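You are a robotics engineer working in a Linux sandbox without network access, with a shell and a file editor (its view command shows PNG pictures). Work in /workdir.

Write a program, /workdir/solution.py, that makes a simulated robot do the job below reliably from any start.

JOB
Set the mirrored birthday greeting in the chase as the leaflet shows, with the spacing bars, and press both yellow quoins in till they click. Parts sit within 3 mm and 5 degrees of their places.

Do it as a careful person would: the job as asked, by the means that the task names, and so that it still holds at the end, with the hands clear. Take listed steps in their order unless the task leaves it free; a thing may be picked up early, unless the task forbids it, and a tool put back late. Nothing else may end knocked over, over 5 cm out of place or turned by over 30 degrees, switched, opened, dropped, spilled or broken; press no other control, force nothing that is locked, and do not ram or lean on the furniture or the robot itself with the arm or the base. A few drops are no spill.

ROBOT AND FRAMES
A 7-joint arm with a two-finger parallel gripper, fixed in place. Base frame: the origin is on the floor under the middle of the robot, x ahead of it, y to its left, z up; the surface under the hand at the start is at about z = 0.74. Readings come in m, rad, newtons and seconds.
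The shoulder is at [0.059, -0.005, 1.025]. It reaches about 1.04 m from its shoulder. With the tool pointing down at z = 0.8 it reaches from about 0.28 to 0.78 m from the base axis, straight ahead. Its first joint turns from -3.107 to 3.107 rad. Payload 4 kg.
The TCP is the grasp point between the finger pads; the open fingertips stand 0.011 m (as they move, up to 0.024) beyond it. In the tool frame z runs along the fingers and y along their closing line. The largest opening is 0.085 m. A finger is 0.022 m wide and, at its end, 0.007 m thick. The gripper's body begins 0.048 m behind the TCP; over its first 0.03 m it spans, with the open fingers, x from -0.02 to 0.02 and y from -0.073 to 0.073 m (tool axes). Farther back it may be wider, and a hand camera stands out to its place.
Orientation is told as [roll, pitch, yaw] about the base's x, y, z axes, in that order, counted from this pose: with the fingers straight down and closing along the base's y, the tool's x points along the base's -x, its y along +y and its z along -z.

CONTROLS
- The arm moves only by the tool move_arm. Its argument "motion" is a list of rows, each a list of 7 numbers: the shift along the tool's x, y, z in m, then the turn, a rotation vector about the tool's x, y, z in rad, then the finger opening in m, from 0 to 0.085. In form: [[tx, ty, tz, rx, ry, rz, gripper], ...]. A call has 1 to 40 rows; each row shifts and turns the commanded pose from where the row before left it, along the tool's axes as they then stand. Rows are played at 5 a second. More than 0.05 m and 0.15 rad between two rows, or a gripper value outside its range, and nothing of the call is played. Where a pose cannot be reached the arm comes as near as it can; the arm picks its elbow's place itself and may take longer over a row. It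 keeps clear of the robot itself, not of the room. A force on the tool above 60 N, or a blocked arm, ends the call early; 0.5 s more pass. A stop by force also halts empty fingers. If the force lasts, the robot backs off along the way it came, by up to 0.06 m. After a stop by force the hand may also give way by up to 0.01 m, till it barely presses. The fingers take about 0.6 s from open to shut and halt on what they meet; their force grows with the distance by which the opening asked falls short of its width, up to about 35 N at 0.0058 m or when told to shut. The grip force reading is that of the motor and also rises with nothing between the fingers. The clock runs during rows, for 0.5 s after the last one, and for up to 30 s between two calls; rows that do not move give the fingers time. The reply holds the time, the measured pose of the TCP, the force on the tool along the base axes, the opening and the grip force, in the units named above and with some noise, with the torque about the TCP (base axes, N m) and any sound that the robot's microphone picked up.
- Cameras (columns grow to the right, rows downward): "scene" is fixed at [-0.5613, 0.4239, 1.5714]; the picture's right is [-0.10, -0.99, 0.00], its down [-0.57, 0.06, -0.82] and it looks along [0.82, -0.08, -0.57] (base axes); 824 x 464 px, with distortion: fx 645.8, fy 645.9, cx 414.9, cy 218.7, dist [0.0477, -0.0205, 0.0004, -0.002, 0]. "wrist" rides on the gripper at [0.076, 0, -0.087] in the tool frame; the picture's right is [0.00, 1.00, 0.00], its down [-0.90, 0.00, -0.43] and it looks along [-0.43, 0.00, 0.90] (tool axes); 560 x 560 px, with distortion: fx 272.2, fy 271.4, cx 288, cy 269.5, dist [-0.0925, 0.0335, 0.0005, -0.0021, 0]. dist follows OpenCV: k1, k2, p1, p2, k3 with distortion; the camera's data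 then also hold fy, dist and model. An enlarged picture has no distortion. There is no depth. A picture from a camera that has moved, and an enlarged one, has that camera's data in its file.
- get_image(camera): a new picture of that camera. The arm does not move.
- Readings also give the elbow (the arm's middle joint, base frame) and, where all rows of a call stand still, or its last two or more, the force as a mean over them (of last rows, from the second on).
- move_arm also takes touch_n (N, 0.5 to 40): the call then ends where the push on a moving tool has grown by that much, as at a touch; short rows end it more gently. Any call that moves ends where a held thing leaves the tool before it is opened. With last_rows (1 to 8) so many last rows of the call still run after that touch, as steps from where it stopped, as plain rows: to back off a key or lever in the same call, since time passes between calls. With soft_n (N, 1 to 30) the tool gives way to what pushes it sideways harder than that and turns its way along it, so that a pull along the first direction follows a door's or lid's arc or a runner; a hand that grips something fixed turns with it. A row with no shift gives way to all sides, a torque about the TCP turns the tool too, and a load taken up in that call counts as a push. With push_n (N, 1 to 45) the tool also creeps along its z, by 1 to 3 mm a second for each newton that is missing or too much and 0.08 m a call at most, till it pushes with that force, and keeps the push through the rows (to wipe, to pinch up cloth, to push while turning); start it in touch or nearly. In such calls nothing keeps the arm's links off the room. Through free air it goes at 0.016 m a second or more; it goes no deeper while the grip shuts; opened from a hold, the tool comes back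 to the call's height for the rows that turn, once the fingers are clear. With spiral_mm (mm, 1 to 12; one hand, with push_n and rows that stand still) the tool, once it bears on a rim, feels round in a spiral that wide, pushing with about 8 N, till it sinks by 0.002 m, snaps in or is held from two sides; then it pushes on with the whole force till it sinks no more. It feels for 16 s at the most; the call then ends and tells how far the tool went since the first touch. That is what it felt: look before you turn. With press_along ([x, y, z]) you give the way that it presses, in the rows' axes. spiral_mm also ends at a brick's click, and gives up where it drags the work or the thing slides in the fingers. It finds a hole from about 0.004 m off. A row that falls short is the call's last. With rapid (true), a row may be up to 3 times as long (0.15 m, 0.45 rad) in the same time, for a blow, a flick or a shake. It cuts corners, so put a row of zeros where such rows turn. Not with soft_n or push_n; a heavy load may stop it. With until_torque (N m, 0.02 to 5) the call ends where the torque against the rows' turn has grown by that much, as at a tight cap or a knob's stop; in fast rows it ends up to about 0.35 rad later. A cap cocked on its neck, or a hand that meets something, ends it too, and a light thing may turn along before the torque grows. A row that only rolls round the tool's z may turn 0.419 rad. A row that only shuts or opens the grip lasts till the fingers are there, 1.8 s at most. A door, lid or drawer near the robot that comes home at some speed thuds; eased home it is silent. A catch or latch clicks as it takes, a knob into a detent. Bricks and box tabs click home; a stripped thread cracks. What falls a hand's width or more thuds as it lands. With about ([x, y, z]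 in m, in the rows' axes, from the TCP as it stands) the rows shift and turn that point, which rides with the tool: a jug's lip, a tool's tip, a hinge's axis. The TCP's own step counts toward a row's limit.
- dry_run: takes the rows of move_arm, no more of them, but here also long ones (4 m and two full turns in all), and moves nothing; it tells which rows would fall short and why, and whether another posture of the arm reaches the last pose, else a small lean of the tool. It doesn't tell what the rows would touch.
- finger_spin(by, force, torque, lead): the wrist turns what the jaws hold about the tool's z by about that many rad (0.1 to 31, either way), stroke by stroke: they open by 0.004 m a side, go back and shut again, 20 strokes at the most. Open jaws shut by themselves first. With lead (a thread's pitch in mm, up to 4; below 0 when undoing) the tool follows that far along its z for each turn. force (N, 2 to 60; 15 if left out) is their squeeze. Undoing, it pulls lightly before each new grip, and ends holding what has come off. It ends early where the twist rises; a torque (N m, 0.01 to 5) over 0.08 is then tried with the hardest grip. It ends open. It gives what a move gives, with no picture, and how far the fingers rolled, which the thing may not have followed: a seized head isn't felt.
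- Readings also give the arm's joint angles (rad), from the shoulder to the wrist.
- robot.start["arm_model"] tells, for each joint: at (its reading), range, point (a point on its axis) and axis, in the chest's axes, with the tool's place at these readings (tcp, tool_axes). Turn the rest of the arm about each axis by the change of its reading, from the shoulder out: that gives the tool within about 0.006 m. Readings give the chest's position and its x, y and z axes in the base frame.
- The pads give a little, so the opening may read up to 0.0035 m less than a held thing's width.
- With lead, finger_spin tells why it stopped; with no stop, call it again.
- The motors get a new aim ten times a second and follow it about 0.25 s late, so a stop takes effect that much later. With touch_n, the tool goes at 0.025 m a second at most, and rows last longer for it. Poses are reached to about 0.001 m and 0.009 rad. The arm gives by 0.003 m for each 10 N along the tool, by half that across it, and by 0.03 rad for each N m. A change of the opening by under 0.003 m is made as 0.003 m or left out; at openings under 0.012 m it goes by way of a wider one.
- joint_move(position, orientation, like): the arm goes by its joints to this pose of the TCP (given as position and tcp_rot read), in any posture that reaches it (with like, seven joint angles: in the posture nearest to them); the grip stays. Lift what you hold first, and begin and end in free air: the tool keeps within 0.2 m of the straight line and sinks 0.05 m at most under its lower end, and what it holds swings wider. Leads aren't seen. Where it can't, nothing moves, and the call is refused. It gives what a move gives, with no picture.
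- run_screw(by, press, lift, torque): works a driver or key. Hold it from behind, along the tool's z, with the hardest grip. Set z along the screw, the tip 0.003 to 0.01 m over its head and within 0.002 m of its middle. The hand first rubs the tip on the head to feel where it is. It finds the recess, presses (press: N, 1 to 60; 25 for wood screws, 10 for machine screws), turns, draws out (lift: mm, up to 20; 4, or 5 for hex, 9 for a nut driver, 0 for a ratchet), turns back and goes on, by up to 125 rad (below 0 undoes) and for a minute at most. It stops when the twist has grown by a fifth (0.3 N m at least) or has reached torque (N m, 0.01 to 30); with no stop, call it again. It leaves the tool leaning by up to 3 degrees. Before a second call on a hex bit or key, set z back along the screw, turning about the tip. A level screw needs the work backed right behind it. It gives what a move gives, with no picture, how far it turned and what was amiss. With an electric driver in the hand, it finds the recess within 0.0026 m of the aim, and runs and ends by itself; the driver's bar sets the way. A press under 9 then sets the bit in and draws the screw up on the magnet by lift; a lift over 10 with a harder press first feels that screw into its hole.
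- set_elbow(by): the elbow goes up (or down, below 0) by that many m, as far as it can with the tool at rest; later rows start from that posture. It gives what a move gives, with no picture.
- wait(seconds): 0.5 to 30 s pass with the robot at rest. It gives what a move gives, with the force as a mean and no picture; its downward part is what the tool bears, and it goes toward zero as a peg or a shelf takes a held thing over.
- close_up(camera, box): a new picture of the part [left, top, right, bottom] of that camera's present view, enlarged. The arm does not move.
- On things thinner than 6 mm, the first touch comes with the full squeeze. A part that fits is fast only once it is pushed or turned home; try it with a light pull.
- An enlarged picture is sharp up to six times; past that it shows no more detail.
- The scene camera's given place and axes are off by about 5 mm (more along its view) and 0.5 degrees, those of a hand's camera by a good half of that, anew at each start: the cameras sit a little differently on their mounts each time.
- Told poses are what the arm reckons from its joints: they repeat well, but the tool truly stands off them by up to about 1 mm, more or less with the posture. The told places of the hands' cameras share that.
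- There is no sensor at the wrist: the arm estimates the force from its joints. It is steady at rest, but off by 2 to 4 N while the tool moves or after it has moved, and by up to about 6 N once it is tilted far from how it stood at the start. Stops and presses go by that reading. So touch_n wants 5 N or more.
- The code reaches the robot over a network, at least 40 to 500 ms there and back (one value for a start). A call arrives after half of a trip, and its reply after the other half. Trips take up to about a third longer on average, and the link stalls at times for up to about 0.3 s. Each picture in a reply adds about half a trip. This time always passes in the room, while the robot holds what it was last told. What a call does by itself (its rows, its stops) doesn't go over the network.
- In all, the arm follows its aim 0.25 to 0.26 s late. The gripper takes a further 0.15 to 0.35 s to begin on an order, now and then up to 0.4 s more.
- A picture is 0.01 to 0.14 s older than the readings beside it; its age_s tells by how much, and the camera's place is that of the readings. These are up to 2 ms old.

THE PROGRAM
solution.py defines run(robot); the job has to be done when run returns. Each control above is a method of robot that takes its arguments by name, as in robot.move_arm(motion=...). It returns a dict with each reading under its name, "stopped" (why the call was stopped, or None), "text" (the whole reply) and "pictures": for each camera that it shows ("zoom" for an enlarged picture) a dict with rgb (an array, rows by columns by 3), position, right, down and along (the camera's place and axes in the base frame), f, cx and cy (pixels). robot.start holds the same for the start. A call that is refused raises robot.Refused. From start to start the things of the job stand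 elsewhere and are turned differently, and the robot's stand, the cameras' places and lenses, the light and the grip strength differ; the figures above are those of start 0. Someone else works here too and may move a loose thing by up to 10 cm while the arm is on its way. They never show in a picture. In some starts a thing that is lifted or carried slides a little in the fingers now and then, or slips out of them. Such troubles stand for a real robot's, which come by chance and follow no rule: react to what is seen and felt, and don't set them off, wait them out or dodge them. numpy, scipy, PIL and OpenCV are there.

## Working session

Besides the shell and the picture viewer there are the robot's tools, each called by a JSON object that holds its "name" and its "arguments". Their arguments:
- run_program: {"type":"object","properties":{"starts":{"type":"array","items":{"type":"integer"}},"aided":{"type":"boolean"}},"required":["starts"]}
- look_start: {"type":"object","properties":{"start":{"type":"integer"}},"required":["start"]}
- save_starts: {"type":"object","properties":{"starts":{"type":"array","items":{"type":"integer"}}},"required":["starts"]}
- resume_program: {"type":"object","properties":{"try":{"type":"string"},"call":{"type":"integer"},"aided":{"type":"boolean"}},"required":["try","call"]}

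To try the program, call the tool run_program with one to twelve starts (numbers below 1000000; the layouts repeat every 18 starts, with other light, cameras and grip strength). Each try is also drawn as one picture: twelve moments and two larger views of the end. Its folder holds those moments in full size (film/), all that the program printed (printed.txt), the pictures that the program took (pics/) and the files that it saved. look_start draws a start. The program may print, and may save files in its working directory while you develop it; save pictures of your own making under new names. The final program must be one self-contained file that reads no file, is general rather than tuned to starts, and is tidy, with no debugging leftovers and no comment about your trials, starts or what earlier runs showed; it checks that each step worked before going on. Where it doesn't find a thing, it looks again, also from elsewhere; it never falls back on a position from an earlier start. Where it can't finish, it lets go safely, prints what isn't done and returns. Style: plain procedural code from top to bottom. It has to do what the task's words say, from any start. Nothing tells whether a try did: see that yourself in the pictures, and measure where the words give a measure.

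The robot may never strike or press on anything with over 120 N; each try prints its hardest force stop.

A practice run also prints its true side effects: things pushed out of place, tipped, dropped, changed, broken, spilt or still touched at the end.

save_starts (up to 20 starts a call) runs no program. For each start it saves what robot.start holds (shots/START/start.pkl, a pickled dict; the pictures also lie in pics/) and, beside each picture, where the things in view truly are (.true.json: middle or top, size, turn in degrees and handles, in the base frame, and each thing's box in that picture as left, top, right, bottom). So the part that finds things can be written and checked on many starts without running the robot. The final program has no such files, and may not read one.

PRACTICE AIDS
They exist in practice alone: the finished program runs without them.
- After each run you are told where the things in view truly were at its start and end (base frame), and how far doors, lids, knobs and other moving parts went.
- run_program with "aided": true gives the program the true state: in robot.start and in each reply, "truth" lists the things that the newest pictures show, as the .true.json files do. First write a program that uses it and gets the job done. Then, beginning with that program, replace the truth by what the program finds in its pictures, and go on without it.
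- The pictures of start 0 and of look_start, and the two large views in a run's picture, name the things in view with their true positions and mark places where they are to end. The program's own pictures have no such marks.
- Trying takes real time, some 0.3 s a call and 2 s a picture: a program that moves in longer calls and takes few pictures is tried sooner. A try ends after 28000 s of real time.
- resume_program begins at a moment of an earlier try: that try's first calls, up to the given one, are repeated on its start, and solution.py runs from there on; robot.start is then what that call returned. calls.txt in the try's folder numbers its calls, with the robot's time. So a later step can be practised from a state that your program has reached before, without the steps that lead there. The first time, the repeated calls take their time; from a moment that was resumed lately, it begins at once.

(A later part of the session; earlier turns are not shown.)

{"name": "run_program", "arguments": {"starts": [20,21,22,23,24,25,26,27], "aided": true}}

```text
start 20: the program ran to its end; ended at 74 s after 36 calls; force stops 0; side effects: none; picture: runs/013_start20/film.png
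truly, at the start (base frame, m): steel chase middle [0.434, 0.418, 0.75], turned 26.0 degrees; star block middle [0.666, 0.051, 0.761], turned -32.0 degrees; letter h block middle [0.137, 0.479, 0.752], turned 155.0 degrees; letter a block middle [0.112, 0.598, 0.761], turned -43.0 degrees; letter p block middle [0.393, 0.592, 0.761], turned -176.0 degrees; letter p block middle [0.623, 0.151, 0.761], turned -161.0 degrees; letter y block middle [0.233, 0.444, 0.761], turned 172.0 degrees; star block middle [0.206, 0.525, 0.761], turned -141.0 degrees; letter b block middle [0.312, 0.586, 0.761], turned -120.0 degrees; letter i block middle [0.27, 0.628, 0.761], turned -65.0 degrees; letter r block middle [0.525, 0.06, 0.752], turned -90.0 degrees; letter t block middle [0.222, 0.571, 0.761], turned 59.0 degrees; letter h block middle [0.334, 0.691, 0.752], turned -126.0 degrees; letter d block middle [0.538, 0.206, 0.761], turned -138.0 degrees; letter a block middle [0.158, 0.686, 0.761], turned 100.0 degrees; letter y block middle [0.211, 0.76, 0.758], turned 35.0 degrees
truly, at the end (base frame, m): steel chase middle [0.434, 0.418, 0.75], turned 26.0 degrees; star block middle [0.666, 0.051, 0.761], turned -32.0 degrees; letter h block middle [0.137, 0.479, 0.752], turned 155.0 degrees; letter a block middle [0.112, 0.598, 0.761], turned -43.0 degrees; letter p block middle [0.393, 0.592, 0.761], turned -176.0 degrees; letter y block middle [0.233, 0.444, 0.761], turned 172.0 degrees; star block middle [0.206, 0.525, 0.761], turned -141.0 degrees; letter b block middle [0.312, 0.586, 0.761], turned -120.0 degrees; letter i block middle [0.27, 0.628, 0.761], turned -65.0 degrees; letter r block middle [0.525, 0.06, 0.752], turned -90.0 degrees; letter t block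 middle [0.222, 0.571, 0.761], turned 59.0 degrees; letter h block middle [0.334, 0.691, 0.752], turned -126.0 degrees; letter a block middle [0.158, 0.686, 0.761], turned 100.0 degrees; letter y block middle [0.211, 0.76, 0.758], turned 35.0 degrees; brown spacing bar middle [0.75, 0.229, 0.756], turned -66.0 degrees; red spacing bar middle [0.612, 0.365, 0.747], turned -70.0 degrees

start 21: the program ran to its end; ended at 62 s after 36 calls; force stops 0; side effects: none; picture: runs/013_start21/film.png
truly, at the start (base frame, m): steel chase middle [0.425, 0.381, 0.75], turned 34.0 degrees; star block middle [0.502, 0.018, 0.752], turned -26.0 degrees; letter h block middle [0.158, 0.572, 0.761], turned -48.0 degrees; letter a block middle [0.098, 0.585, 0.761], turned 29.0 degrees; letter p block middle [0.136, 0.449, 0.761], turned -145.0 degrees; letter p block middle [0.539, -0.015, 0.752], turned -56.0 degrees; letter y block middle [0.261, 0.573, 0.761], turned 28.0 degrees; star block middle [0.286, 0.633, 0.757], turned 19.0 degrees; letter b block middle [0.321, 0.528, 0.761], turned 158.0 degrees; letter i block middle [0.086, 0.489, 0.761], turned 15.0 degrees; letter r block middle [0.602, 0.002, 0.761], turned 46.0 degrees; letter t block middle [0.129, 0.528, 0.761], turned -148.0 degrees; letter h block middle [0.133, 0.677, 0.761], turned -11.0 degrees; letter d block middle [0.461, 0.163, 0.761], turned 51.0 degrees; letter a block middle [0.186, 0.477, 0.761], turned -180.0 degrees; letter y block middle [0.217, 0.647, 0.761], turned -39.0 degrees
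truly, at the end (base frame, m): steel chase middle [0.425, 0.381, 0.75], turned 34.0 degrees; star block middle [0.502, 0.018, 0.752], turned -26.0 degrees; letter h block middle [0.158, 0.572, 0.761], turned -48.0 degrees; letter a block middle [0.098, 0.585, 0.761], turned 29.0 degrees; letter p block middle [0.136, 0.449, 0.761], turned -145.0 degrees; letter p block middle [0.539, -0.015, 0.752], turned -56.0 degrees; letter y block middle [0.261, 0.573, 0.761], turned 28.0 degrees; star block middle [0.286, 0.633, 0.757], turned 19.0 degrees; letter b block middle [0.321, 0.528, 0.761], turned 158.0 degrees; letter i block middle [0.086, 0.489, 0.761], turned 15.0 degrees; letter r block middle [0.602, 0.002, 0.761], turned 46.0 degrees; letter t block middle [0.129, 0.528, 0.761], turned -148.0 degrees; letter h block middle [0.133, 0.677, 0.761], turned -11.0 degrees; letter d block middle [0.461, 0.163, 0.761], turned 51.0 degrees; letter a block middle [0.186, 0.477, 0.761], turned -180.0 degrees; letter y block middle [0.217, 0.647, 0.761], turned -39.0 degrees

start 22: the program ran to its end; ended at 56 s after 36 calls; force stops 0; side effects: none; picture: runs/013_start22/film.png
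truly, at the start (base frame, m): steel chase middle [0.571, 0.286, 0.75], turned -135.0 degrees; star block middle [0.738, 0.068, 0.761], turned -9.0 degrees; letter h block middle [0.319, 0.509, 0.761], turned -52.0 degrees; letter a block middle [0.326, 0.597, 0.761], turned -49.0 degrees; letter p block middle [0.381, 0.411, 0.761], turned -112.0 degrees; letter p block middle [0.661, 0.059, 0.761], turned -58.0 degrees; letter y block middle [0.285, 0.397, 0.761], turned -80.0 degrees; star block middle [0.459, 0.436, 0.761], turned 165.0 degrees; letter b block middle [0.347, 0.363, 0.761], turned -164.0 degrees; letter i block middle [0.224, 0.497, 0.761], turned -76.0 degrees; letter r block middle [0.681, 0.01, 0.761], turned 135.0 degrees; letter t block middle [0.262, 0.456, 0.761], turned -41.0 degrees; letter h block middle [0.371, 0.641, 0.758], turned 170.0 degrees; letter d block middle [0.604, 0.101, 0.761], turned 117.0 degrees; letter a block middle [0.18, 0.524, 0.758], turned -109.0 degrees; letter y block middle [0.47, 0.535, 0.758], turned 127.0 degrees
truly, at the end (base frame, m): steel chase middle [0.571, 0.286, 0.75], turned -135.0 degrees; star block middle [0.738, 0.068, 0.761], turned -9.0 degrees; letter h block middle [0.319, 0.509, 0.761], turned -52.0 degrees; letter a block middle [0.326, 0.597, 0.761], turned -49.0 degrees; letter p block middle [0.381, 0.411, 0.761], turned -112.0 degrees; letter p block middle [0.661, 0.059, 0.761], turned -58.0 degrees; letter y block middle [0.285, 0.397, 0.761], turned -80.0 degrees; star block middle [0.459, 0.436, 0.761], turned 165.0 degrees; letter b block middle [0.347, 0.363, 0.761], turned -164.0 degrees; letter i block middle [0.224, 0.497, 0.761], turned -76.0 degrees; letter r block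 middle [0.681, 0.01, 0.761], turned 135.0 degrees; letter t block middle [0.262, 0.456, 0.761], turned -41.0 degrees; letter h block middle [0.371, 0.641, 0.758], turned 170.0 degrees; letter d block middle [0.604, 0.101, 0.761], turned 117.0 degrees; letter a block middle [0.18, 0.524, 0.758], turned -109.0 degrees; letter y block middle [0.47, 0.535, 0.758], turned 127.0 degrees

start 23: the program ran to its end; ended at 71 s after 36 calls; force stops 0; side effects: none; picture: runs/013_start23/film.png
truly, at the start (base frame, m): steel chase middle [0.571, 0.383, 0.75], turned -46.0 degrees; letter h block middle [0.285, 0.569, 0.761], turned 55.0 degrees; letter a block middle [0.216, 0.464, 0.752], turned -139.0 degrees; letter p block middle [0.176, 0.542, 0.761], turned 106.0 degrees; letter p block middle [0.694, 0.105, 0.761], turned 131.0 degrees; letter y block middle [0.409, 0.565, 0.761], turned 104.0 degrees; star block middle [0.438, 0.485, 0.761], turned 173.0 degrees; letter b block middle [0.472, 0.565, 0.761], turned -32.0 degrees; letter i block middle [0.303, 0.49, 0.761], turned 28.0 degrees; letter r block middle [0.834, 0.042, 0.755], turned 175.0 degrees; letter t block middle [0.261, 0.513, 0.761], turned -35.0 degrees; letter h block middle [0.292, 0.683, 0.761], turned -63.0 degrees; letter d block middle [0.603, 0.166, 0.761], turned 171.0 degrees; letter a block middle [0.256, 0.642, 0.761], turned -140.0 degrees; letter y block middle [0.35, 0.51, 0.761], turned 64.0 degrees; brown spacing bar middle [0.815, 0.269, 0.753], turned 115.0 degrees
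truly, at the end (base frame, m): steel chase middle [0.571, 0.383, 0.75], turned -46.0 degrees; star block middle [0.619, 0.077, 0.756], turned -144.0 degrees; letter h block middle [0.285, 0.569, 0.761], turned 55.0 degrees; letter a block middle [0.216, 0.464, 0.752], turned -139.0 degrees; letter p block middle [0.176, 0.542, 0.761], turned 106.0 degrees; letter p block middle [0.694, 0.105, 0.761], turned 131.0 degrees; letter y block middle [0.409, 0.565, 0.761], turned 104.0 degrees; star block middle [0.438, 0.485, 0.761], turned 173.0 degrees; letter b block middle [0.472, 0.565, 0.761], turned -32.0 degrees; letter i block middle [0.303, 0.49, 0.761], turned 28.0 degrees; letter r block middle [0.834, 0.042, 0.755], turned 175.0 degrees; letter t block middle [0.261, 0.513, 0.761], turned -35.0 degrees; letter h block middle [0.292, 0.683, 0.761], turned -63.0 degrees; letter d block middle [0.603, 0.166, 0.761], turned 171.0 degrees; letter a block middle [0.256, 0.642, 0.761], turned -140.0 degrees; letter y block middle [0.35, 0.51, 0.761], turned 64.0 degrees

start 24: the program ran to its end; ended at 68 s after 34 calls; force stops 0; side effects: none; picture: runs/013_start24/film.png
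truly, at the start (base frame, m): steel chase middle [0.527, -0.129, 0.75], turned -41.0 degrees; star block middle [0.327, -0.539, 0.752], turned -112.0 degrees; letter h block middle [0.43, 0.161, 0.761], turned -70.0 degrees; letter a block middle [0.387, 0.226, 0.761], turned 3.0 degrees; letter p block middle [0.594, 0.167, 0.761], turned 125.0 degrees; letter p block middle [0.31, -0.437, 0.752], turned -111.0 degrees; letter y block middle [0.598, 0.274, 0.761], turned -50.0 degrees; star block middle [0.475, 0.051, 0.761], turned -44.0 degrees; letter b block middle [0.499, 0.128, 0.761], turned -19.0 degrees; letter i block middle [0.526, 0.222, 0.761], turned -169.0 degrees; letter r block middle [0.465, -0.506, 0.761], turned -83.0 degrees; letter t block middle [0.337, 0.146, 0.752], turned 45.0 degrees; letter h block middle [0.563, 0.099, 0.761], turned 66.0 degrees; letter d block middle [0.396, -0.355, 0.761], turned 69.0 degrees; letter a block middle [0.412, 0.062, 0.761], turned 1.0 degrees; letter y block middle [0.554, 0.035, 0.761], turned 121.0 degrees
truly, at the end (base frame, m): steel chase middle [0.527, -0.129, 0.75], turned -41.0 degrees; star block middle [0.327, -0.539, 0.752], turned -112.0 degrees; letter h block middle [0.43, 0.161, 0.761], turned -70.0 degrees; letter a block middle [0.387, 0.226, 0.761], turned 3.0 degrees; letter p block middle [0.594, 0.167, 0.761], turned 125.0 degrees; letter p block middle [0.31, -0.437, 0.752], turned -111.0 degrees; letter y block middle [0.598, 0.274, 0.761], turned -50.0 degrees; star block middle [0.475, 0.051, 0.761], turned -44.0 degrees; letter b block middle [0.499, 0.128, 0.761], turned -19.0 degrees; letter i block middle [0.526, 0.222, 0.761], turned -169.0 degrees; letter r block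 middle [0.465, -0.506, 0.761], turned -83.0 degrees; letter t block middle [0.337, 0.146, 0.752], turned 45.0 degrees; letter h block middle [0.563, 0.099, 0.761], turned 66.0 degrees; letter d block middle [0.396, -0.355, 0.761], turned 69.0 degrees; letter a block middle [0.412, 0.062, 0.761], turned 1.0 degrees; letter y block middle [0.554, 0.035, 0.761], turned 121.0 degrees
no view C

start 25: the program ran to its end; ended at 56 s after 34 calls; force stops 0; side effects: none; picture: runs/013_start25/film.png
truly, at the start (base frame, m): steel chase middle [0.492, -0.071, 0.75], turned -91.0 degrees; star block middle [0.344, -0.522, 0.752], turned -85.0 degrees; letter h block middle [0.504, 0.226, 0.761], turned -96.0 degrees; letter a block middle [0.402, 0.293, 0.761], turned -88.0 degrees; letter p block middle [0.576, 0.216, 0.761], turned -78.0 degrees; letter p block middle [0.306, -0.329, 0.752], turned 88.0 degrees; letter y block middle [0.573, 0.163, 0.761], turned -30.0 degrees; star block middle [0.506, 0.122, 0.761], turned -157.0 degrees; letter b block middle [0.568, 0.099, 0.761], turned -51.0 degrees; letter i block middle [0.484, 0.279, 0.761], turned -171.0 degrees; letter r block middle [0.314, -0.439, 0.752], turned -124.0 degrees; letter t block middle [0.55, 0.299, 0.761], turned 10.0 degrees; letter h block middle [0.629, 0.302, 0.752], turned -2.0 degrees; letter d block middle [0.41, -0.259, 0.761], turned -58.0 degrees; letter a block middle [0.434, 0.112, 0.761], turned 146.0 degrees; letter y block middle [0.45, 0.174, 0.761], turned 147.0 degrees
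truly, at the end (base frame, m): steel chase middle [0.492, -0.071, 0.75], turned -91.0 degrees; star block middle [0.344, -0.522, 0.752], turned -85.0 degrees; letter h block middle [0.504, 0.226, 0.761], turned -96.0 degrees; letter a block middle [0.402, 0.293, 0.761], turned -88.0 degrees; letter p block middle [0.576, 0.216, 0.761], turned -78.0 degrees; letter p block middle [0.306, -0.329, 0.752], turned 88.0 degrees; letter y block middle [0.573, 0.163, 0.761], turned -30.0 degrees; star block middle [0.506, 0.122, 0.761], turned -157.0 degrees; letter b block middle [0.568, 0.099, 0.761], turned -51.0 degrees; letter i block middle [0.484, 0.279, 0.761], turned -171.0 degrees; letter r block middle [0.314, -0.439, 0.752], turned -124.0 degrees; letter t block middle [0.55, 0.299, 0.761], turned 10.0 degrees; letter h block middle [0.629, 0.302, 0.752], turned -2.0 degrees; letter d block middle [0.41, -0.259, 0.761], turned -58.0 degrees; letter a block middle [0.434, 0.112, 0.761], turned 146.0 degrees; letter y block middle [0.45, 0.174, 0.761], turned 147.0 degrees
no view C

start 26: the program ran to its end; ended at 72 s after 36 calls; force stops 0; side effects: none; picture: runs/013_start26/film.png
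truly, at the start (base frame, m): steel chase middle [0.479, 0.353, 0.75], turned 105.0 degrees; star block middle [0.478, 0.038, 0.752], turned -15.0 degrees; letter h block middle [0.213, 0.543, 0.761], turned -54.0 degrees; letter a block middle [0.115, 0.537, 0.761], turned -47.0 degrees; letter p block middle [0.292, 0.604, 0.761], turned 157.0 degrees; letter p block middle [0.61, 0.076, 0.761], turned 23.0 degrees; letter y block middle [0.38, 0.512, 0.761], turned -51.0 degrees; star block middle [0.232, 0.337, 0.757], turned 13.0 degrees; letter b block middle [0.34, 0.579, 0.761], turned -126.0 degrees; letter i block middle [0.186, 0.609, 0.761], turned -48.0 degrees; letter r block middle [0.534, 0.067, 0.761], turned -31.0 degrees; letter t block middle [0.158, 0.507, 0.761], turned -149.0 degrees; letter h block middle [0.265, 0.516, 0.761], turned 157.0 degrees; letter d block middle [0.544, 0.132, 0.761], turned -147.0 degrees; letter a block middle [0.214, 0.442, 0.761], turned -137.0 degrees; letter y block middle [0.334, 0.454, 0.761], turned 175.0 degrees
truly, at the end (base frame, m): steel chase middle [0.479, 0.353, 0.75], turned 105.0 degrees; star block middle [0.478, 0.038, 0.752], turned -15.0 degrees; letter h block middle [0.213, 0.543, 0.761], turned -54.0 degrees; letter a block middle [0.115, 0.537, 0.761], turned -47.0 degrees; letter p block middle [0.292, 0.604, 0.761], turned 157.0 degrees; letter p block middle [0.61, 0.076, 0.761], turned 23.0 degrees; letter y block middle [0.38, 0.512, 0.761], turned -51.0 degrees; star block middle [0.232, 0.337, 0.757], turned 13.0 degrees; letter b block middle [0.34, 0.579, 0.761], turned -126.0 degrees; letter i block middle [0.186, 0.609, 0.761], turned -48.0 degrees; letter r block middle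 [0.534, 0.067, 0.761], turned -31.0 degrees; letter t block middle [0.158, 0.507, 0.761], turned -149.0 degrees; letter h block middle [0.265, 0.516, 0.761], turned 157.0 degrees; letter d block middle [0.544, 0.132, 0.761], turned -147.0 degrees; letter a block middle [0.214, 0.442, 0.761], turned -137.0 degrees; letter y block middle [0.334, 0.454, 0.761], turned 175.0 degrees

start 27: the program ran to its end; ended at 64 s after 36 calls; force stops 0; side effects: none; picture: runs/013_start27/film.png
truly, at the start (base frame, m): steel chase middle [0.445, 0.358, 0.75], turned -47.0 degrees; star block middle [0.579, -0.038, 0.752], turned 175.0 degrees; letter h block middle [0.158, 0.503, 0.761], turned 38.0 degrees; letter a block middle [0.112, 0.527, 0.761], turned -43.0 degrees; letter p block middle [0.241, 0.318, 0.75], turned 90.0 degrees; letter p block middle [0.526, -0.005, 0.752], turned 12.0 degrees; letter y block middle [0.29, 0.525, 0.761], turned -135.0 degrees; star block middle [0.373, 0.515, 0.761], turned -24.0 degrees; letter b block middle [0.358, 0.572, 0.758], turned -63.0 degrees; letter i block middle [0.216, 0.562, 0.761], turned 136.0 degrees; letter r block middle [0.537, 0.096, 0.761], turned -87.0 degrees; letter t block middle [0.113, 0.456, 0.758], turned 175.0 degrees; letter h block middle [0.272, 0.639, 0.761], turned 141.0 degrees; letter d block middle [0.513, 0.158, 0.761], turned 98.0 degrees; letter a block middle [0.289, 0.433, 0.761], turned -42.0 degrees; letter y block middle [0.196, 0.409, 0.761], turned 155.0 degrees
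truly, at the end (base frame, m): steel chase middle [0.445, 0.358, 0.75], turned -47.0 degrees; star block middle [0.579, -0.038, 0.752], turned 175.0 degrees; letter h block middle [0.158, 0.503, 0.761], turned 38.0 degrees; letter a block middle [0.112, 0.527, 0.761], turned -43.0 degrees; letter p block middle [0.241, 0.318, 0.75], turned 90.0 degrees; letter p block middle [0.526, -0.005, 0.752], turned 12.0 degrees; letter y block middle [0.29, 0.525, 0.761], turned -135.0 degrees; star block middle [0.373, 0.515, 0.761], turned -24.0 degrees; letter b block middle [0.358, 0.572, 0.758], turned -63.0 degrees; letter i block middle [0.216, 0.562, 0.761], turned 136.0 degrees; letter r block middle [0.537, 0.096, 0.761], turned -87.0 degrees; letter t block middle [0.113, 0.456, 0.758], turned 175.0 degrees; letter h block middle [0.272, 0.639, 0.761], turned 141.0 degrees; letter d block middle [0.513, 0.158, 0.761], turned 98.0 degrees; letter a block middle [0.289, 0.433, 0.761], turned -42.0 degrees; letter y block middle [0.196, 0.409, 0.761], turned 155.0 degrees
```

{"name": "run_program", "arguments": {"starts": [28,29,30,31,32,33,34,35], "aided": true}}

```text
start 28: the program ran to its end; ended at 65 s after 34 calls; force stops 0; side effects: none; picture: runs/014_start28/film.png
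truly, at the start (base frame, m): steel chase middle [0.528, -0.039, 0.75], turned -92.0 degrees; star block middle [0.343, -0.384, 0.757], turned 155.0 degrees; letter h block middle [0.335, 0.349, 0.752], turned -142.0 degrees; letter a block middle [0.336, 0.269, 0.752], turned -55.0 degrees; letter p block middle [0.574, 0.274, 0.761], turned -164.0 degrees; letter p block middle [0.397, -0.459, 0.75], turned -96.0 degrees; letter y block middle [0.402, 0.223, 0.761], turned -93.0 degrees; star block middle [0.574, 0.219, 0.761], turned -178.0 degrees; letter b block middle [0.568, 0.136, 0.761], turned -67.0 degrees; letter i block middle [0.469, 0.276, 0.761], turned -176.0 degrees; letter r block middle [0.313, -0.457, 0.752], turned -166.0 degrees; letter t block middle [0.415, 0.324, 0.761], turned -48.0 degrees; letter h block middle [0.556, 0.365, 0.761], turned 72.0 degrees; letter d block middle [0.331, -0.232, 0.752], turned -162.0 degrees; letter a block middle [0.402, 0.163, 0.761], turned -89.0 degrees; letter y block middle [0.502, 0.225, 0.761], turned -63.0 degrees
truly, at the end (base frame, m): steel chase middle [0.528, -0.039, 0.75], turned -92.0 degrees; star block middle [0.343, -0.384, 0.757], turned 155.0 degrees; letter h block middle [0.335, 0.349, 0.752], turned -142.0 degrees; letter a block middle [0.336, 0.269, 0.752], turned -55.0 degrees; letter p block middle [0.574, 0.274, 0.761], turned -164.0 degrees; letter p block middle [0.397, -0.459, 0.75], turned -96.0 degrees; letter y block middle [0.402, 0.223, 0.761], turned -93.0 degrees; star block middle [0.574, 0.219, 0.761], turned -178.0 degrees; letter b block middle [0.568, 0.136, 0.761], turned -67.0 degrees; letter i block middle [0.469, 0.276, 0.761], turned -176.0 degrees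; letter r block middle [0.313, -0.457, 0.752], turned -166.0 degrees; letter t block middle [0.415, 0.324, 0.761], turned -48.0 degrees; letter h block middle [0.556, 0.365, 0.761], turned 72.0 degrees; letter d block middle [0.331, -0.232, 0.752], turned -162.0 degrees; letter a block middle [0.402, 0.163, 0.761], turned -89.0 degrees; letter y block middle [0.502, 0.225, 0.761], turned -63.0 degrees
no view C

start 29: the program ran to its end; ended at 59 s after 36 calls; force stops 0; side effects: none; picture: runs/014_start29/film.png
truly, at the start (base frame, m): steel chase middle [0.543, 0.301, 0.75], turned -43.0 degrees; star block middle [0.796, 0.021, 0.761], turned 107.0 degrees; letter h block middle [0.281, 0.539, 0.761], turned -74.0 degrees; letter a block middle [0.237, 0.506, 0.761], turned 55.0 degrees; letter p block middle [0.376, 0.397, 0.761], turned 33.0 degrees; letter p block middle [0.678, -0.082, 0.752], turned -60.0 degrees; letter y block middle [0.303, 0.407, 0.761], turned -48.0 degrees; star block middle [0.47, 0.443, 0.761], turned -29.0 degrees; letter b block middle [0.436, 0.596, 0.751], turned -51.0 degrees; letter i block middle [0.234, 0.383, 0.752], turned 107.0 degrees; letter r block middle [0.791, -0.07, 0.752], turned -50.0 degrees; letter t block middle [0.177, 0.441, 0.752], turned -93.0 degrees; letter h block middle [0.366, 0.617, 0.761], turned -111.0 degrees; letter d block middle [0.688, 0.223, 0.758], turned -86.0 degrees; letter a block middle [0.346, 0.364, 0.761], turned -44.0 degrees; letter y block middle [0.404, 0.462, 0.761], turned -145.0 degrees
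truly, at the end (base frame, m): steel chase middle [0.543, 0.301, 0.75], turned -43.0 degrees; star block middle [0.796, 0.021, 0.761], turned 107.0 degrees; letter h block middle [0.281, 0.539, 0.761], turned -74.0 degrees; letter a block middle [0.237, 0.506, 0.761], turned 55.0 degrees; letter p block middle [0.376, 0.397, 0.761], turned 33.0 degrees; letter p block middle [0.678, -0.082, 0.752], turned -60.0 degrees; letter y block middle [0.303, 0.407, 0.761], turned -48.0 degrees; star block middle [0.47, 0.443, 0.761], turned -29.0 degrees; letter b block middle [0.436, 0.596, 0.751], turned -51.0 degrees; letter i block middle [0.234, 0.383, 0.752], turned 107.0 degrees; letter r block middle [0.791, -0.07, 0.752], turned -50.0 degrees; letter t block middle [0.177, 0.441, 0.752], turned -93.0 degrees; letter h block middle [0.366, 0.617, 0.761], turned -111.0 degrees; letter d block middle [0.688, 0.223, 0.758], turned -86.0 degrees; letter a block middle [0.346, 0.364, 0.761], turned -44.0 degrees; letter y block middle [0.404, 0.462, 0.761], turned -145.0 degrees

start 30: the program ran to its end; ended at 70 s after 36 calls; force stops 0; side effects: none; picture: runs/014_start30/film.png
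truly, at the start (base frame, m): steel chase middle [0.48, 0.312, 0.75], turned 61.0 degrees; star block middle [0.599, -0.076, 0.752], turned -36.0 degrees; letter h block middle [0.14, 0.416, 0.756], turned 118.0 degrees; letter a block middle [0.189, 0.45, 0.761], turned 66.0 degrees; letter p block middle [0.351, 0.563, 0.761], turned 31.0 degrees; letter p block middle [0.72, 0.018, 0.761], turned 113.0 degrees; letter y block middle [0.095, 0.507, 0.757], turned 94.0 degrees; star block middle [0.315, 0.411, 0.761], turned -50.0 degrees; letter b block middle [0.349, 0.472, 0.761], turned -125.0 degrees; letter i block middle [0.318, 0.516, 0.761], turned 133.0 degrees; letter r block middle [0.552, -0.021, 0.752], turned -134.0 degrees; letter t block middle [0.258, 0.593, 0.761], turned -68.0 degrees; letter h block middle [0.405, 0.535, 0.757], turned 144.0 degrees; letter d block middle [0.642, 0.242, 0.757], turned -165.0 degrees; letter a block middle [0.27, 0.376, 0.761], turned -77.0 degrees; letter y block middle [0.288, 0.462, 0.761], turned -50.0 degrees
truly, at the end (base frame, m): steel chase middle [0.48, 0.312, 0.75], turned 61.0 degrees; star block middle [0.599, -0.076, 0.752], turned -36.0 degrees; letter h block middle [0.14, 0.416, 0.756], turned 118.0 degrees; letter a block middle [0.189, 0.45, 0.761], turned 66.0 degrees; letter p block middle [0.351, 0.563, 0.761], turned 31.0 degrees; letter p block middle [0.72, 0.018, 0.761], turned 113.0 degrees; letter y block middle [0.095, 0.507, 0.757], turned 94.0 degrees; star block middle [0.315, 0.411, 0.761], turned -50.0 degrees; letter b block middle [0.349, 0.472, 0.761], turned -125.0 degrees; letter i block middle [0.318, 0.516, 0.761], turned 133.0 degrees; letter r block middle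 [0.552, -0.021, 0.752], turned -134.0 degrees; letter t block middle [0.258, 0.593, 0.761], turned -68.0 degrees; letter h block middle [0.405, 0.535, 0.757], turned 144.0 degrees; letter d block middle [0.642, 0.242, 0.757], turned -165.0 degrees; letter a block middle [0.27, 0.376, 0.761], turned -77.0 degrees; letter y block middle [0.288, 0.462, 0.761], turned -50.0 degrees

start 31: the program ran to its end; ended at 62 s after 36 calls; force stops 0; side effects: none; picture: runs/014_start31/film.png
truly, at the start (base frame, m): steel chase middle [0.462, 0.421, 0.75], turned -53.0 degrees; star block middle [0.602, -0.02, 0.752], turned 179.0 degrees; letter h block middle [0.219, 0.62, 0.761], turned -54.0 degrees; letter a block middle [0.088, 0.572, 0.758], turned 72.0 degrees; letter p block middle [0.363, 0.595, 0.761], turned -4.0 degrees; letter p block middle [0.601, 0.079, 0.761], turned -147.0 degrees; letter y block middle [0.199, 0.523, 0.761], turned -52.0 degrees; star block middle [0.297, 0.529, 0.761], turned -45.0 degrees; letter b block middle [0.157, 0.723, 0.751], turned -56.0 degrees; letter i block middle [0.18, 0.665, 0.761], turned -44.0 degrees; letter r block middle [0.533, 0.068, 0.752], turned -15.0 degrees; letter t block middle [0.157, 0.593, 0.761], turned 157.0 degrees; letter h block middle [0.121, 0.632, 0.761], turned 155.0 degrees; letter d block middle [0.516, 0.214, 0.761], turned 120.0 degrees; letter a block middle [0.28, 0.591, 0.761], turned 156.0 degrees; letter y block middle [0.298, 0.695, 0.761], turned 85.0 degrees
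truly, at the end (base frame, m): steel chase middle [0.462, 0.421, 0.75], turned -53.0 degrees; letter h block middle [0.219, 0.62, 0.761], turned -54.0 degrees; letter a block middle [0.088, 0.572, 0.758], turned 72.0 degrees; letter p block middle [0.363, 0.595, 0.761], turned -4.0 degrees; letter p block middle [0.601, 0.079, 0.761], turned -147.0 degrees; letter y block middle [0.199, 0.523, 0.761], turned -52.0 degrees; star block middle [0.297, 0.529, 0.761], turned -45.0 degrees; letter b block middle [0.157, 0.723, 0.751], turned -56.0 degrees; letter i block middle [0.18, 0.665, 0.761], turned -44.0 degrees; letter t block middle [0.157, 0.593, 0.761], turned 157.0 degrees; letter h block middle [0.121, 0.632, 0.761], turned 155.0 degrees; letter a block middle [0.28, 0.591, 0.761], turned 156.0 degrees; letter y block middle [0.298, 0.695, 0.761], turned 85.0 degrees; red spacing bar middle [0.573, 0.233, 0.756], turned 45.0 degrees; silver spacing bar middle [0.665, 0.223, 0.756], turned -46.0 degrees; yellow quoin middle [0.68, 0.132, 0.757], turned 69.0 degrees

start 32: the program ran to its end; ended at 63 s after 36 calls; force stops 0; side effects: none; picture: runs/014_start32/film.png
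truly, at the start (base frame, m): steel chase middle [0.441, 0.418, 0.75], turned -124.0 degrees; star block middle [0.55, 0.15, 0.761], turned -44.0 degrees; letter h block middle [0.249, 0.647, 0.761], turned 132.0 degrees; letter a block middle [0.196, 0.621, 0.761], turned 37.0 degrees; letter p block middle [0.294, 0.694, 0.761], turned -55.0 degrees; letter p block middle [0.546, 0.081, 0.757], turned 171.0 degrees; letter y block middle [0.356, 0.576, 0.761], turned -142.0 degrees; star block middle [0.275, 0.501, 0.761], turned -2.0 degrees; letter b block middle [0.073, 0.584, 0.761], turned 65.0 degrees; letter i block middle [0.207, 0.667, 0.761], turned -112.0 degrees; letter r block middle [0.704, 0.118, 0.761], turned 11.0 degrees; letter t block middle [0.168, 0.572, 0.761], turned 169.0 degrees; letter h block middle [0.227, 0.705, 0.761], turned -43.0 degrees; letter d block middle [0.508, 0.192, 0.761], turned -51.0 degrees; letter a block middle [0.206, 0.486, 0.761], turned -1.0 degrees; letter y block middle [0.262, 0.567, 0.761], turned -48.0 degrees
truly, at the end (base frame, m): steel chase middle [0.441, 0.418, 0.75], turned -124.0 degrees; star block middle [0.55, 0.15, 0.761], turned -44.0 degrees; letter h block middle [0.249, 0.647, 0.761], turned 132.0 degrees; letter a block middle [0.196, 0.621, 0.761], turned 37.0 degrees; letter p block middle [0.294, 0.694, 0.761], turned -55.0 degrees; letter p block middle [0.546, 0.081, 0.757], turned 171.0 degrees; letter y block middle [0.356, 0.576, 0.761], turned -142.0 degrees; star block middle [0.275, 0.501, 0.761], turned -2.0 degrees; letter b block middle [0.073, 0.584, 0.761], turned 65.0 degrees; letter i block middle [0.207, 0.667, 0.761], turned -112.0 degrees; letter r block middle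 [0.704, 0.118, 0.761], turned 11.0 degrees; letter t block middle [0.168, 0.572, 0.761], turned 169.0 degrees; letter h block middle [0.227, 0.705, 0.761], turned -43.0 degrees; letter d block middle [0.508, 0.192, 0.761], turned -51.0 degrees; letter a block middle [0.206, 0.486, 0.761], turned -1.0 degrees; letter y block middle [0.262, 0.567, 0.761], turned -48.0 degrees

start 33: the program ran to its end; ended at 66 s after 34 calls; force stops 0; side effects: none; picture: runs/014_start33/film.png
truly, at the start (base frame, m): steel chase middle [0.52, -0.032, 0.75], turned 131.0 degrees; star block middle [0.38, -0.272, 0.761], turned -5.0 degrees; letter h block middle [0.492, 0.284, 0.761], turned -96.0 degrees; letter a block middle [0.353, 0.305, 0.752], turned 179.0 degrees; letter p block middle [0.59, 0.297, 0.761], turned -167.0 degrees; letter p block middle [0.416, -0.473, 0.752], turned 173.0 degrees; letter y block middle [0.53, 0.377, 0.761], turned -100.0 degrees; star block middle [0.533, 0.139, 0.761], turned -76.0 degrees; letter b block middle [0.605, 0.24, 0.761], turned -2.0 degrees; letter i block middle [0.493, 0.236, 0.761], turned 67.0 degrees; letter r block middle [0.45, -0.352, 0.761], turned 11.0 degrees; letter t block middle [0.552, 0.231, 0.761], turned -68.0 degrees; letter h block middle [0.61, 0.393, 0.757], turned -162.0 degrees; letter d block middle [0.433, -0.229, 0.761], turned -3.0 degrees; letter a block middle [0.382, 0.176, 0.761], turned 85.0 degrees; letter y block middle [0.433, 0.392, 0.756], turned 93.0 degrees
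truly, at the end (base frame, m): steel chase middle [0.52, -0.032, 0.75], turned 131.0 degrees; star block middle [0.38, -0.272, 0.761], turned -5.0 degrees; letter h block middle [0.492, 0.284, 0.761], turned -96.0 degrees; letter a block middle [0.353, 0.305, 0.752], turned 179.0 degrees; letter p block middle [0.59, 0.297, 0.761], turned -167.0 degrees; letter p block middle [0.416, -0.473, 0.752], turned 173.0 degrees; letter y block middle [0.53, 0.377, 0.761], turned -100.0 degrees; star block middle [0.533, 0.139, 0.761], turned -76.0 degrees; letter b block middle [0.605, 0.24, 0.761], turned -2.0 degrees; letter i block middle [0.493, 0.236, 0.761], turned 67.0 degrees; letter r block middle [0.45, -0.352, 0.761], turned 11.0 degrees; letter t block middle [0.552, 0.231, 0.761], turned -68.0 degrees; letter h block middle [0.61, 0.393, 0.757], turned -162.0 degrees; letter d block middle [0.433, -0.229, 0.761], turned -3.0 degrees; letter a block middle [0.382, 0.176, 0.761], turned 85.0 degrees; letter y block middle [0.433, 0.392, 0.756], turned 93.0 degrees
no view C

start 34: the program ran to its end; ended at 63 s after 36 calls; force stops 0; side effects: none; picture: runs/014_start34/film.png
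truly, at the start (base frame, m): steel chase middle [0.495, 0.323, 0.75], turned 58.0 degrees; star block middle [0.679, -0.128, 0.752], turned 2.0 degrees; letter h block middle [0.255, 0.598, 0.761], turned 127.0 degrees; letter a block middle [0.148, 0.491, 0.761], turned -43.0 degrees; letter p block middle [0.334, 0.514, 0.761], turned -37.0 degrees; letter p block middle [0.579, 0.008, 0.761], turned 124.0 degrees; letter y block middle [0.088, 0.476, 0.757], turned 135.0 degrees; star block middle [0.33, 0.419, 0.761], turned -41.0 degrees; letter b block middle [0.376, 0.482, 0.761], turned 12.0 degrees; letter i block middle [0.296, 0.552, 0.761], turned -146.0 degrees; letter r block middle [0.517, -0.013, 0.752], turned -78.0 degrees; letter t block middle [0.17, 0.354, 0.752], turned 174.0 degrees; letter h block middle [0.395, 0.566, 0.752], turned -154.0 degrees; letter d block middle [0.466, 0.063, 0.752], turned 139.0 degrees; letter a block middle [0.267, 0.34, 0.761], turned -74.0 degrees; letter y block middle [0.272, 0.455, 0.761], turned -15.0 degrees
truly, at the end (base frame, m): steel chase middle [0.495, 0.323, 0.75], turned 58.0 degrees; letter h block middle [0.255, 0.598, 0.761], turned 127.0 degrees; letter a block middle [0.148, 0.491, 0.761], turned -43.0 degrees; letter p block middle [0.334, 0.514, 0.761], turned -37.0 degrees; letter p block middle [0.579, 0.008, 0.761], turned 124.0 degrees; letter y block middle [0.088, 0.476, 0.757], turned 135.0 degrees; star block middle [0.33, 0.419, 0.761], turned -41.0 degrees; letter b block middle [0.376, 0.482, 0.761], turned 12.0 degrees; letter i block middle [0.296, 0.552, 0.761], turned -146.0 degrees; letter r block middle [0.517, -0.013, 0.752], turned -78.0 degrees; letter t block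 middle [0.17, 0.354, 0.752], turned 174.0 degrees; letter h block middle [0.395, 0.566, 0.752], turned -154.0 degrees; letter d block middle [0.466, 0.063, 0.752], turned 139.0 degrees; letter a block middle [0.267, 0.34, 0.761], turned -74.0 degrees; letter y block middle [0.272, 0.455, 0.761], turned -15.0 degrees; red spacing bar middle [0.568, 0.114, 0.756], turned 115.0 degrees

start 35: the program ran to its end; ended at 60 s after 36 calls; force stops 0; side effects: none; picture: runs/014_start35/film.png
truly, at the start (base frame, m): steel chase middle [0.5, 0.346, 0.75], turned -45.0 degrees; star block middle [0.596, -0.019, 0.752], turned -6.0 degrees; letter h block middle [0.281, 0.522, 0.761], turned -13.0 degrees; letter a block middle [0.199, 0.417, 0.752], turned -107.0 degrees; letter p block middle [0.38, 0.639, 0.75], turned 59.0 degrees; letter p block middle [0.696, 0.054, 0.761], turned 18.0 degrees; letter y block middle [0.156, 0.513, 0.761], turned -83.0 degrees; star block middle [0.337, 0.412, 0.761], turned 82.0 degrees; letter b block middle [0.436, 0.591, 0.751], turned -79.0 degrees; letter i block middle [0.203, 0.542, 0.761], turned 91.0 degrees; letter r block middle [0.624, 0.098, 0.761], turned -46.0 degrees; letter t block middle [0.247, 0.482, 0.761], turned -150.0 degrees; letter h block middle [0.301, 0.687, 0.761], turned -139.0 degrees; letter d block middle [0.606, 0.211, 0.758], turned -10.0 degrees; letter a block middle [0.477, 0.528, 0.758], turned -25.0 degrees; letter y block middle [0.313, 0.341, 0.758], turned 2.0 degrees
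truly, at the end (base frame, m): steel chase middle [0.5, 0.346, 0.75], turned -45.0 degrees; star block middle [0.596, -0.019, 0.752], turned -6.0 degrees; letter h block middle [0.281, 0.522, 0.761], turned -13.0 degrees; letter a block middle [0.199, 0.417, 0.752], turned -107.0 degrees; letter p block middle [0.38, 0.639, 0.75], turned 59.0 degrees; letter p block middle [0.696, 0.054, 0.761], turned 18.0 degrees; letter y block middle [0.156, 0.513, 0.761], turned -83.0 degrees; star block middle [0.337, 0.412, 0.761], turned 82.0 degrees; letter b block middle [0.436, 0.591, 0.751], turned -79.0 degrees; letter i block middle [0.203, 0.542, 0.761], turned 91.0 degrees; letter r block middle [0.624, 0.098, 0.761], turned -46.0 degrees; letter t block middle [0.247, 0.482, 0.761], turned -150.0 degrees; letter h block middle [0.301, 0.687, 0.761], turned -139.0 degrees; letter d block middle [0.606, 0.211, 0.758], turned -10.0 degrees; letter a block middle [0.477, 0.528, 0.758], turned -25.0 degrees; letter y block middle [0.313, 0.341, 0.758], turned 2.0 degrees
off 29.9 p [ 654.4  -45.5 1138. ] F [-1.3, 0.0, -1.5] w 0.0851 None [] []
```

```bash
cd /workdir/dev && cat > data.py <<'EOF'
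import pickle, glob, numpy as np
def load(st):
    f=glob.glob(f'/workdir/runs/01[234]_start{st}/log.pkl')[0]
    return pickle.load(open(f,'rb'))
EOF
cat > col.py <<'EOF'
from data import *
import cv2
np.set_printoptions(suppress=True,precision=2,linewidth=170)
ims=[]
for st in range(18,36):
    L=load(st); ws=[]; pts=[]
    for t,p,r,_ in L[1:]:
        im=np.log(cv2.GaussianBlur(p['rgb'].astype('f'),(0,0),1)+4); ch=np.stack([im[...,0]-im[...,1],im[...,1]-im[...,2]],-1); lum=im.mean(2)
        m=(lum>np.percentile(lum,55))&(lum<np.log(235))&(np.abs(ch).max(2)<.2)
        ws.append(np.median(ch[m],0))
        if t in 'AB': pts.append((ch,lum-np.median(lum[m])))
    w=np.median(ws,0)
    print(st,w,np.std(ws,0),np.ptp(ws,axis=0),'lum',round(float(np.exp(np.median(lum[m])))))
    H=np.zeros((300,320),'f')
    for ch,lum in pts:
        g=np.hypot(*np.gradient(lum))<.02
        c=(ch-w)[g]; H+=np.histogram2d(c[:,1],c[:,0],bins=(300,320),range=((-.2,1.3),(-.4,1.2)))[0]
    I=cv2.applyColorMap(np.uint8(np.clip(np.log1p(H)*40,0,255)),cv2.COLORMAP_INFERNO)
    for k in range(0,320,40): I[:,k]//=2; I[::4,k]=90
    for k in range(0,300,40): I[k,::4]=90
    ims.append(I[::-1])
cv2.imwrite('/workdir/v/a.png',np.vstack([np.hstack(ims[i:i+6]) for i in (0,6,12)]))
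EOF
python3 col.py
```

```text
18 [0.03 0.03] [0. 0.] [0.01 0.01] lum 177
19 [0.01 0.05] [0. 0.] [0.01 0.01] lum 205
20 [0.05 0.11] [0. 0.] [0.01 0.01] lum 207
21 [0.02 0.05] [0. 0.] [0.01 0.01] lum 163
22 [0.04 0.08] [0. 0.] [0.01 0.01] lum 175
23 [0.02 0.09] [0. 0.] [0.01 0.01] lum 185
24 [0.02 0.05] [0. 0.] [0.01 0.01] lum 178
25 [0.06 0.06] [0. 0.] [0.01 0.01] lum 189
26 [0.03 0.02] [0. 0.] [0.01 0.01] lum 165
27 [0.04 0.03] [0. 0.] [0.01 0.01] lum 164
28 [-0.01  0.04] [0. 0.] [0.01 0.01] lum 178
29 [0.01 0.12] [0. 0.] [0.01 0.01] lum 175
30 [-0.02  0.03] [0. 0.] [0.01 0.01] lum 188
31 [0.06 0.07] [0. 0.] [0.01 0.  ] lum 171
32 [0.06 0.08] [0. 0.] [0.01 0.01] lum 171
33 [0.01 0.05] [0. 0.] [0.01 0.01] lum 173
34 [-0.01  0.04] [0. 0.] [0.01 0.01] lum 199
35 [-0.04  0.01] [0. 0.] [0.01 0.01] lum 194
```

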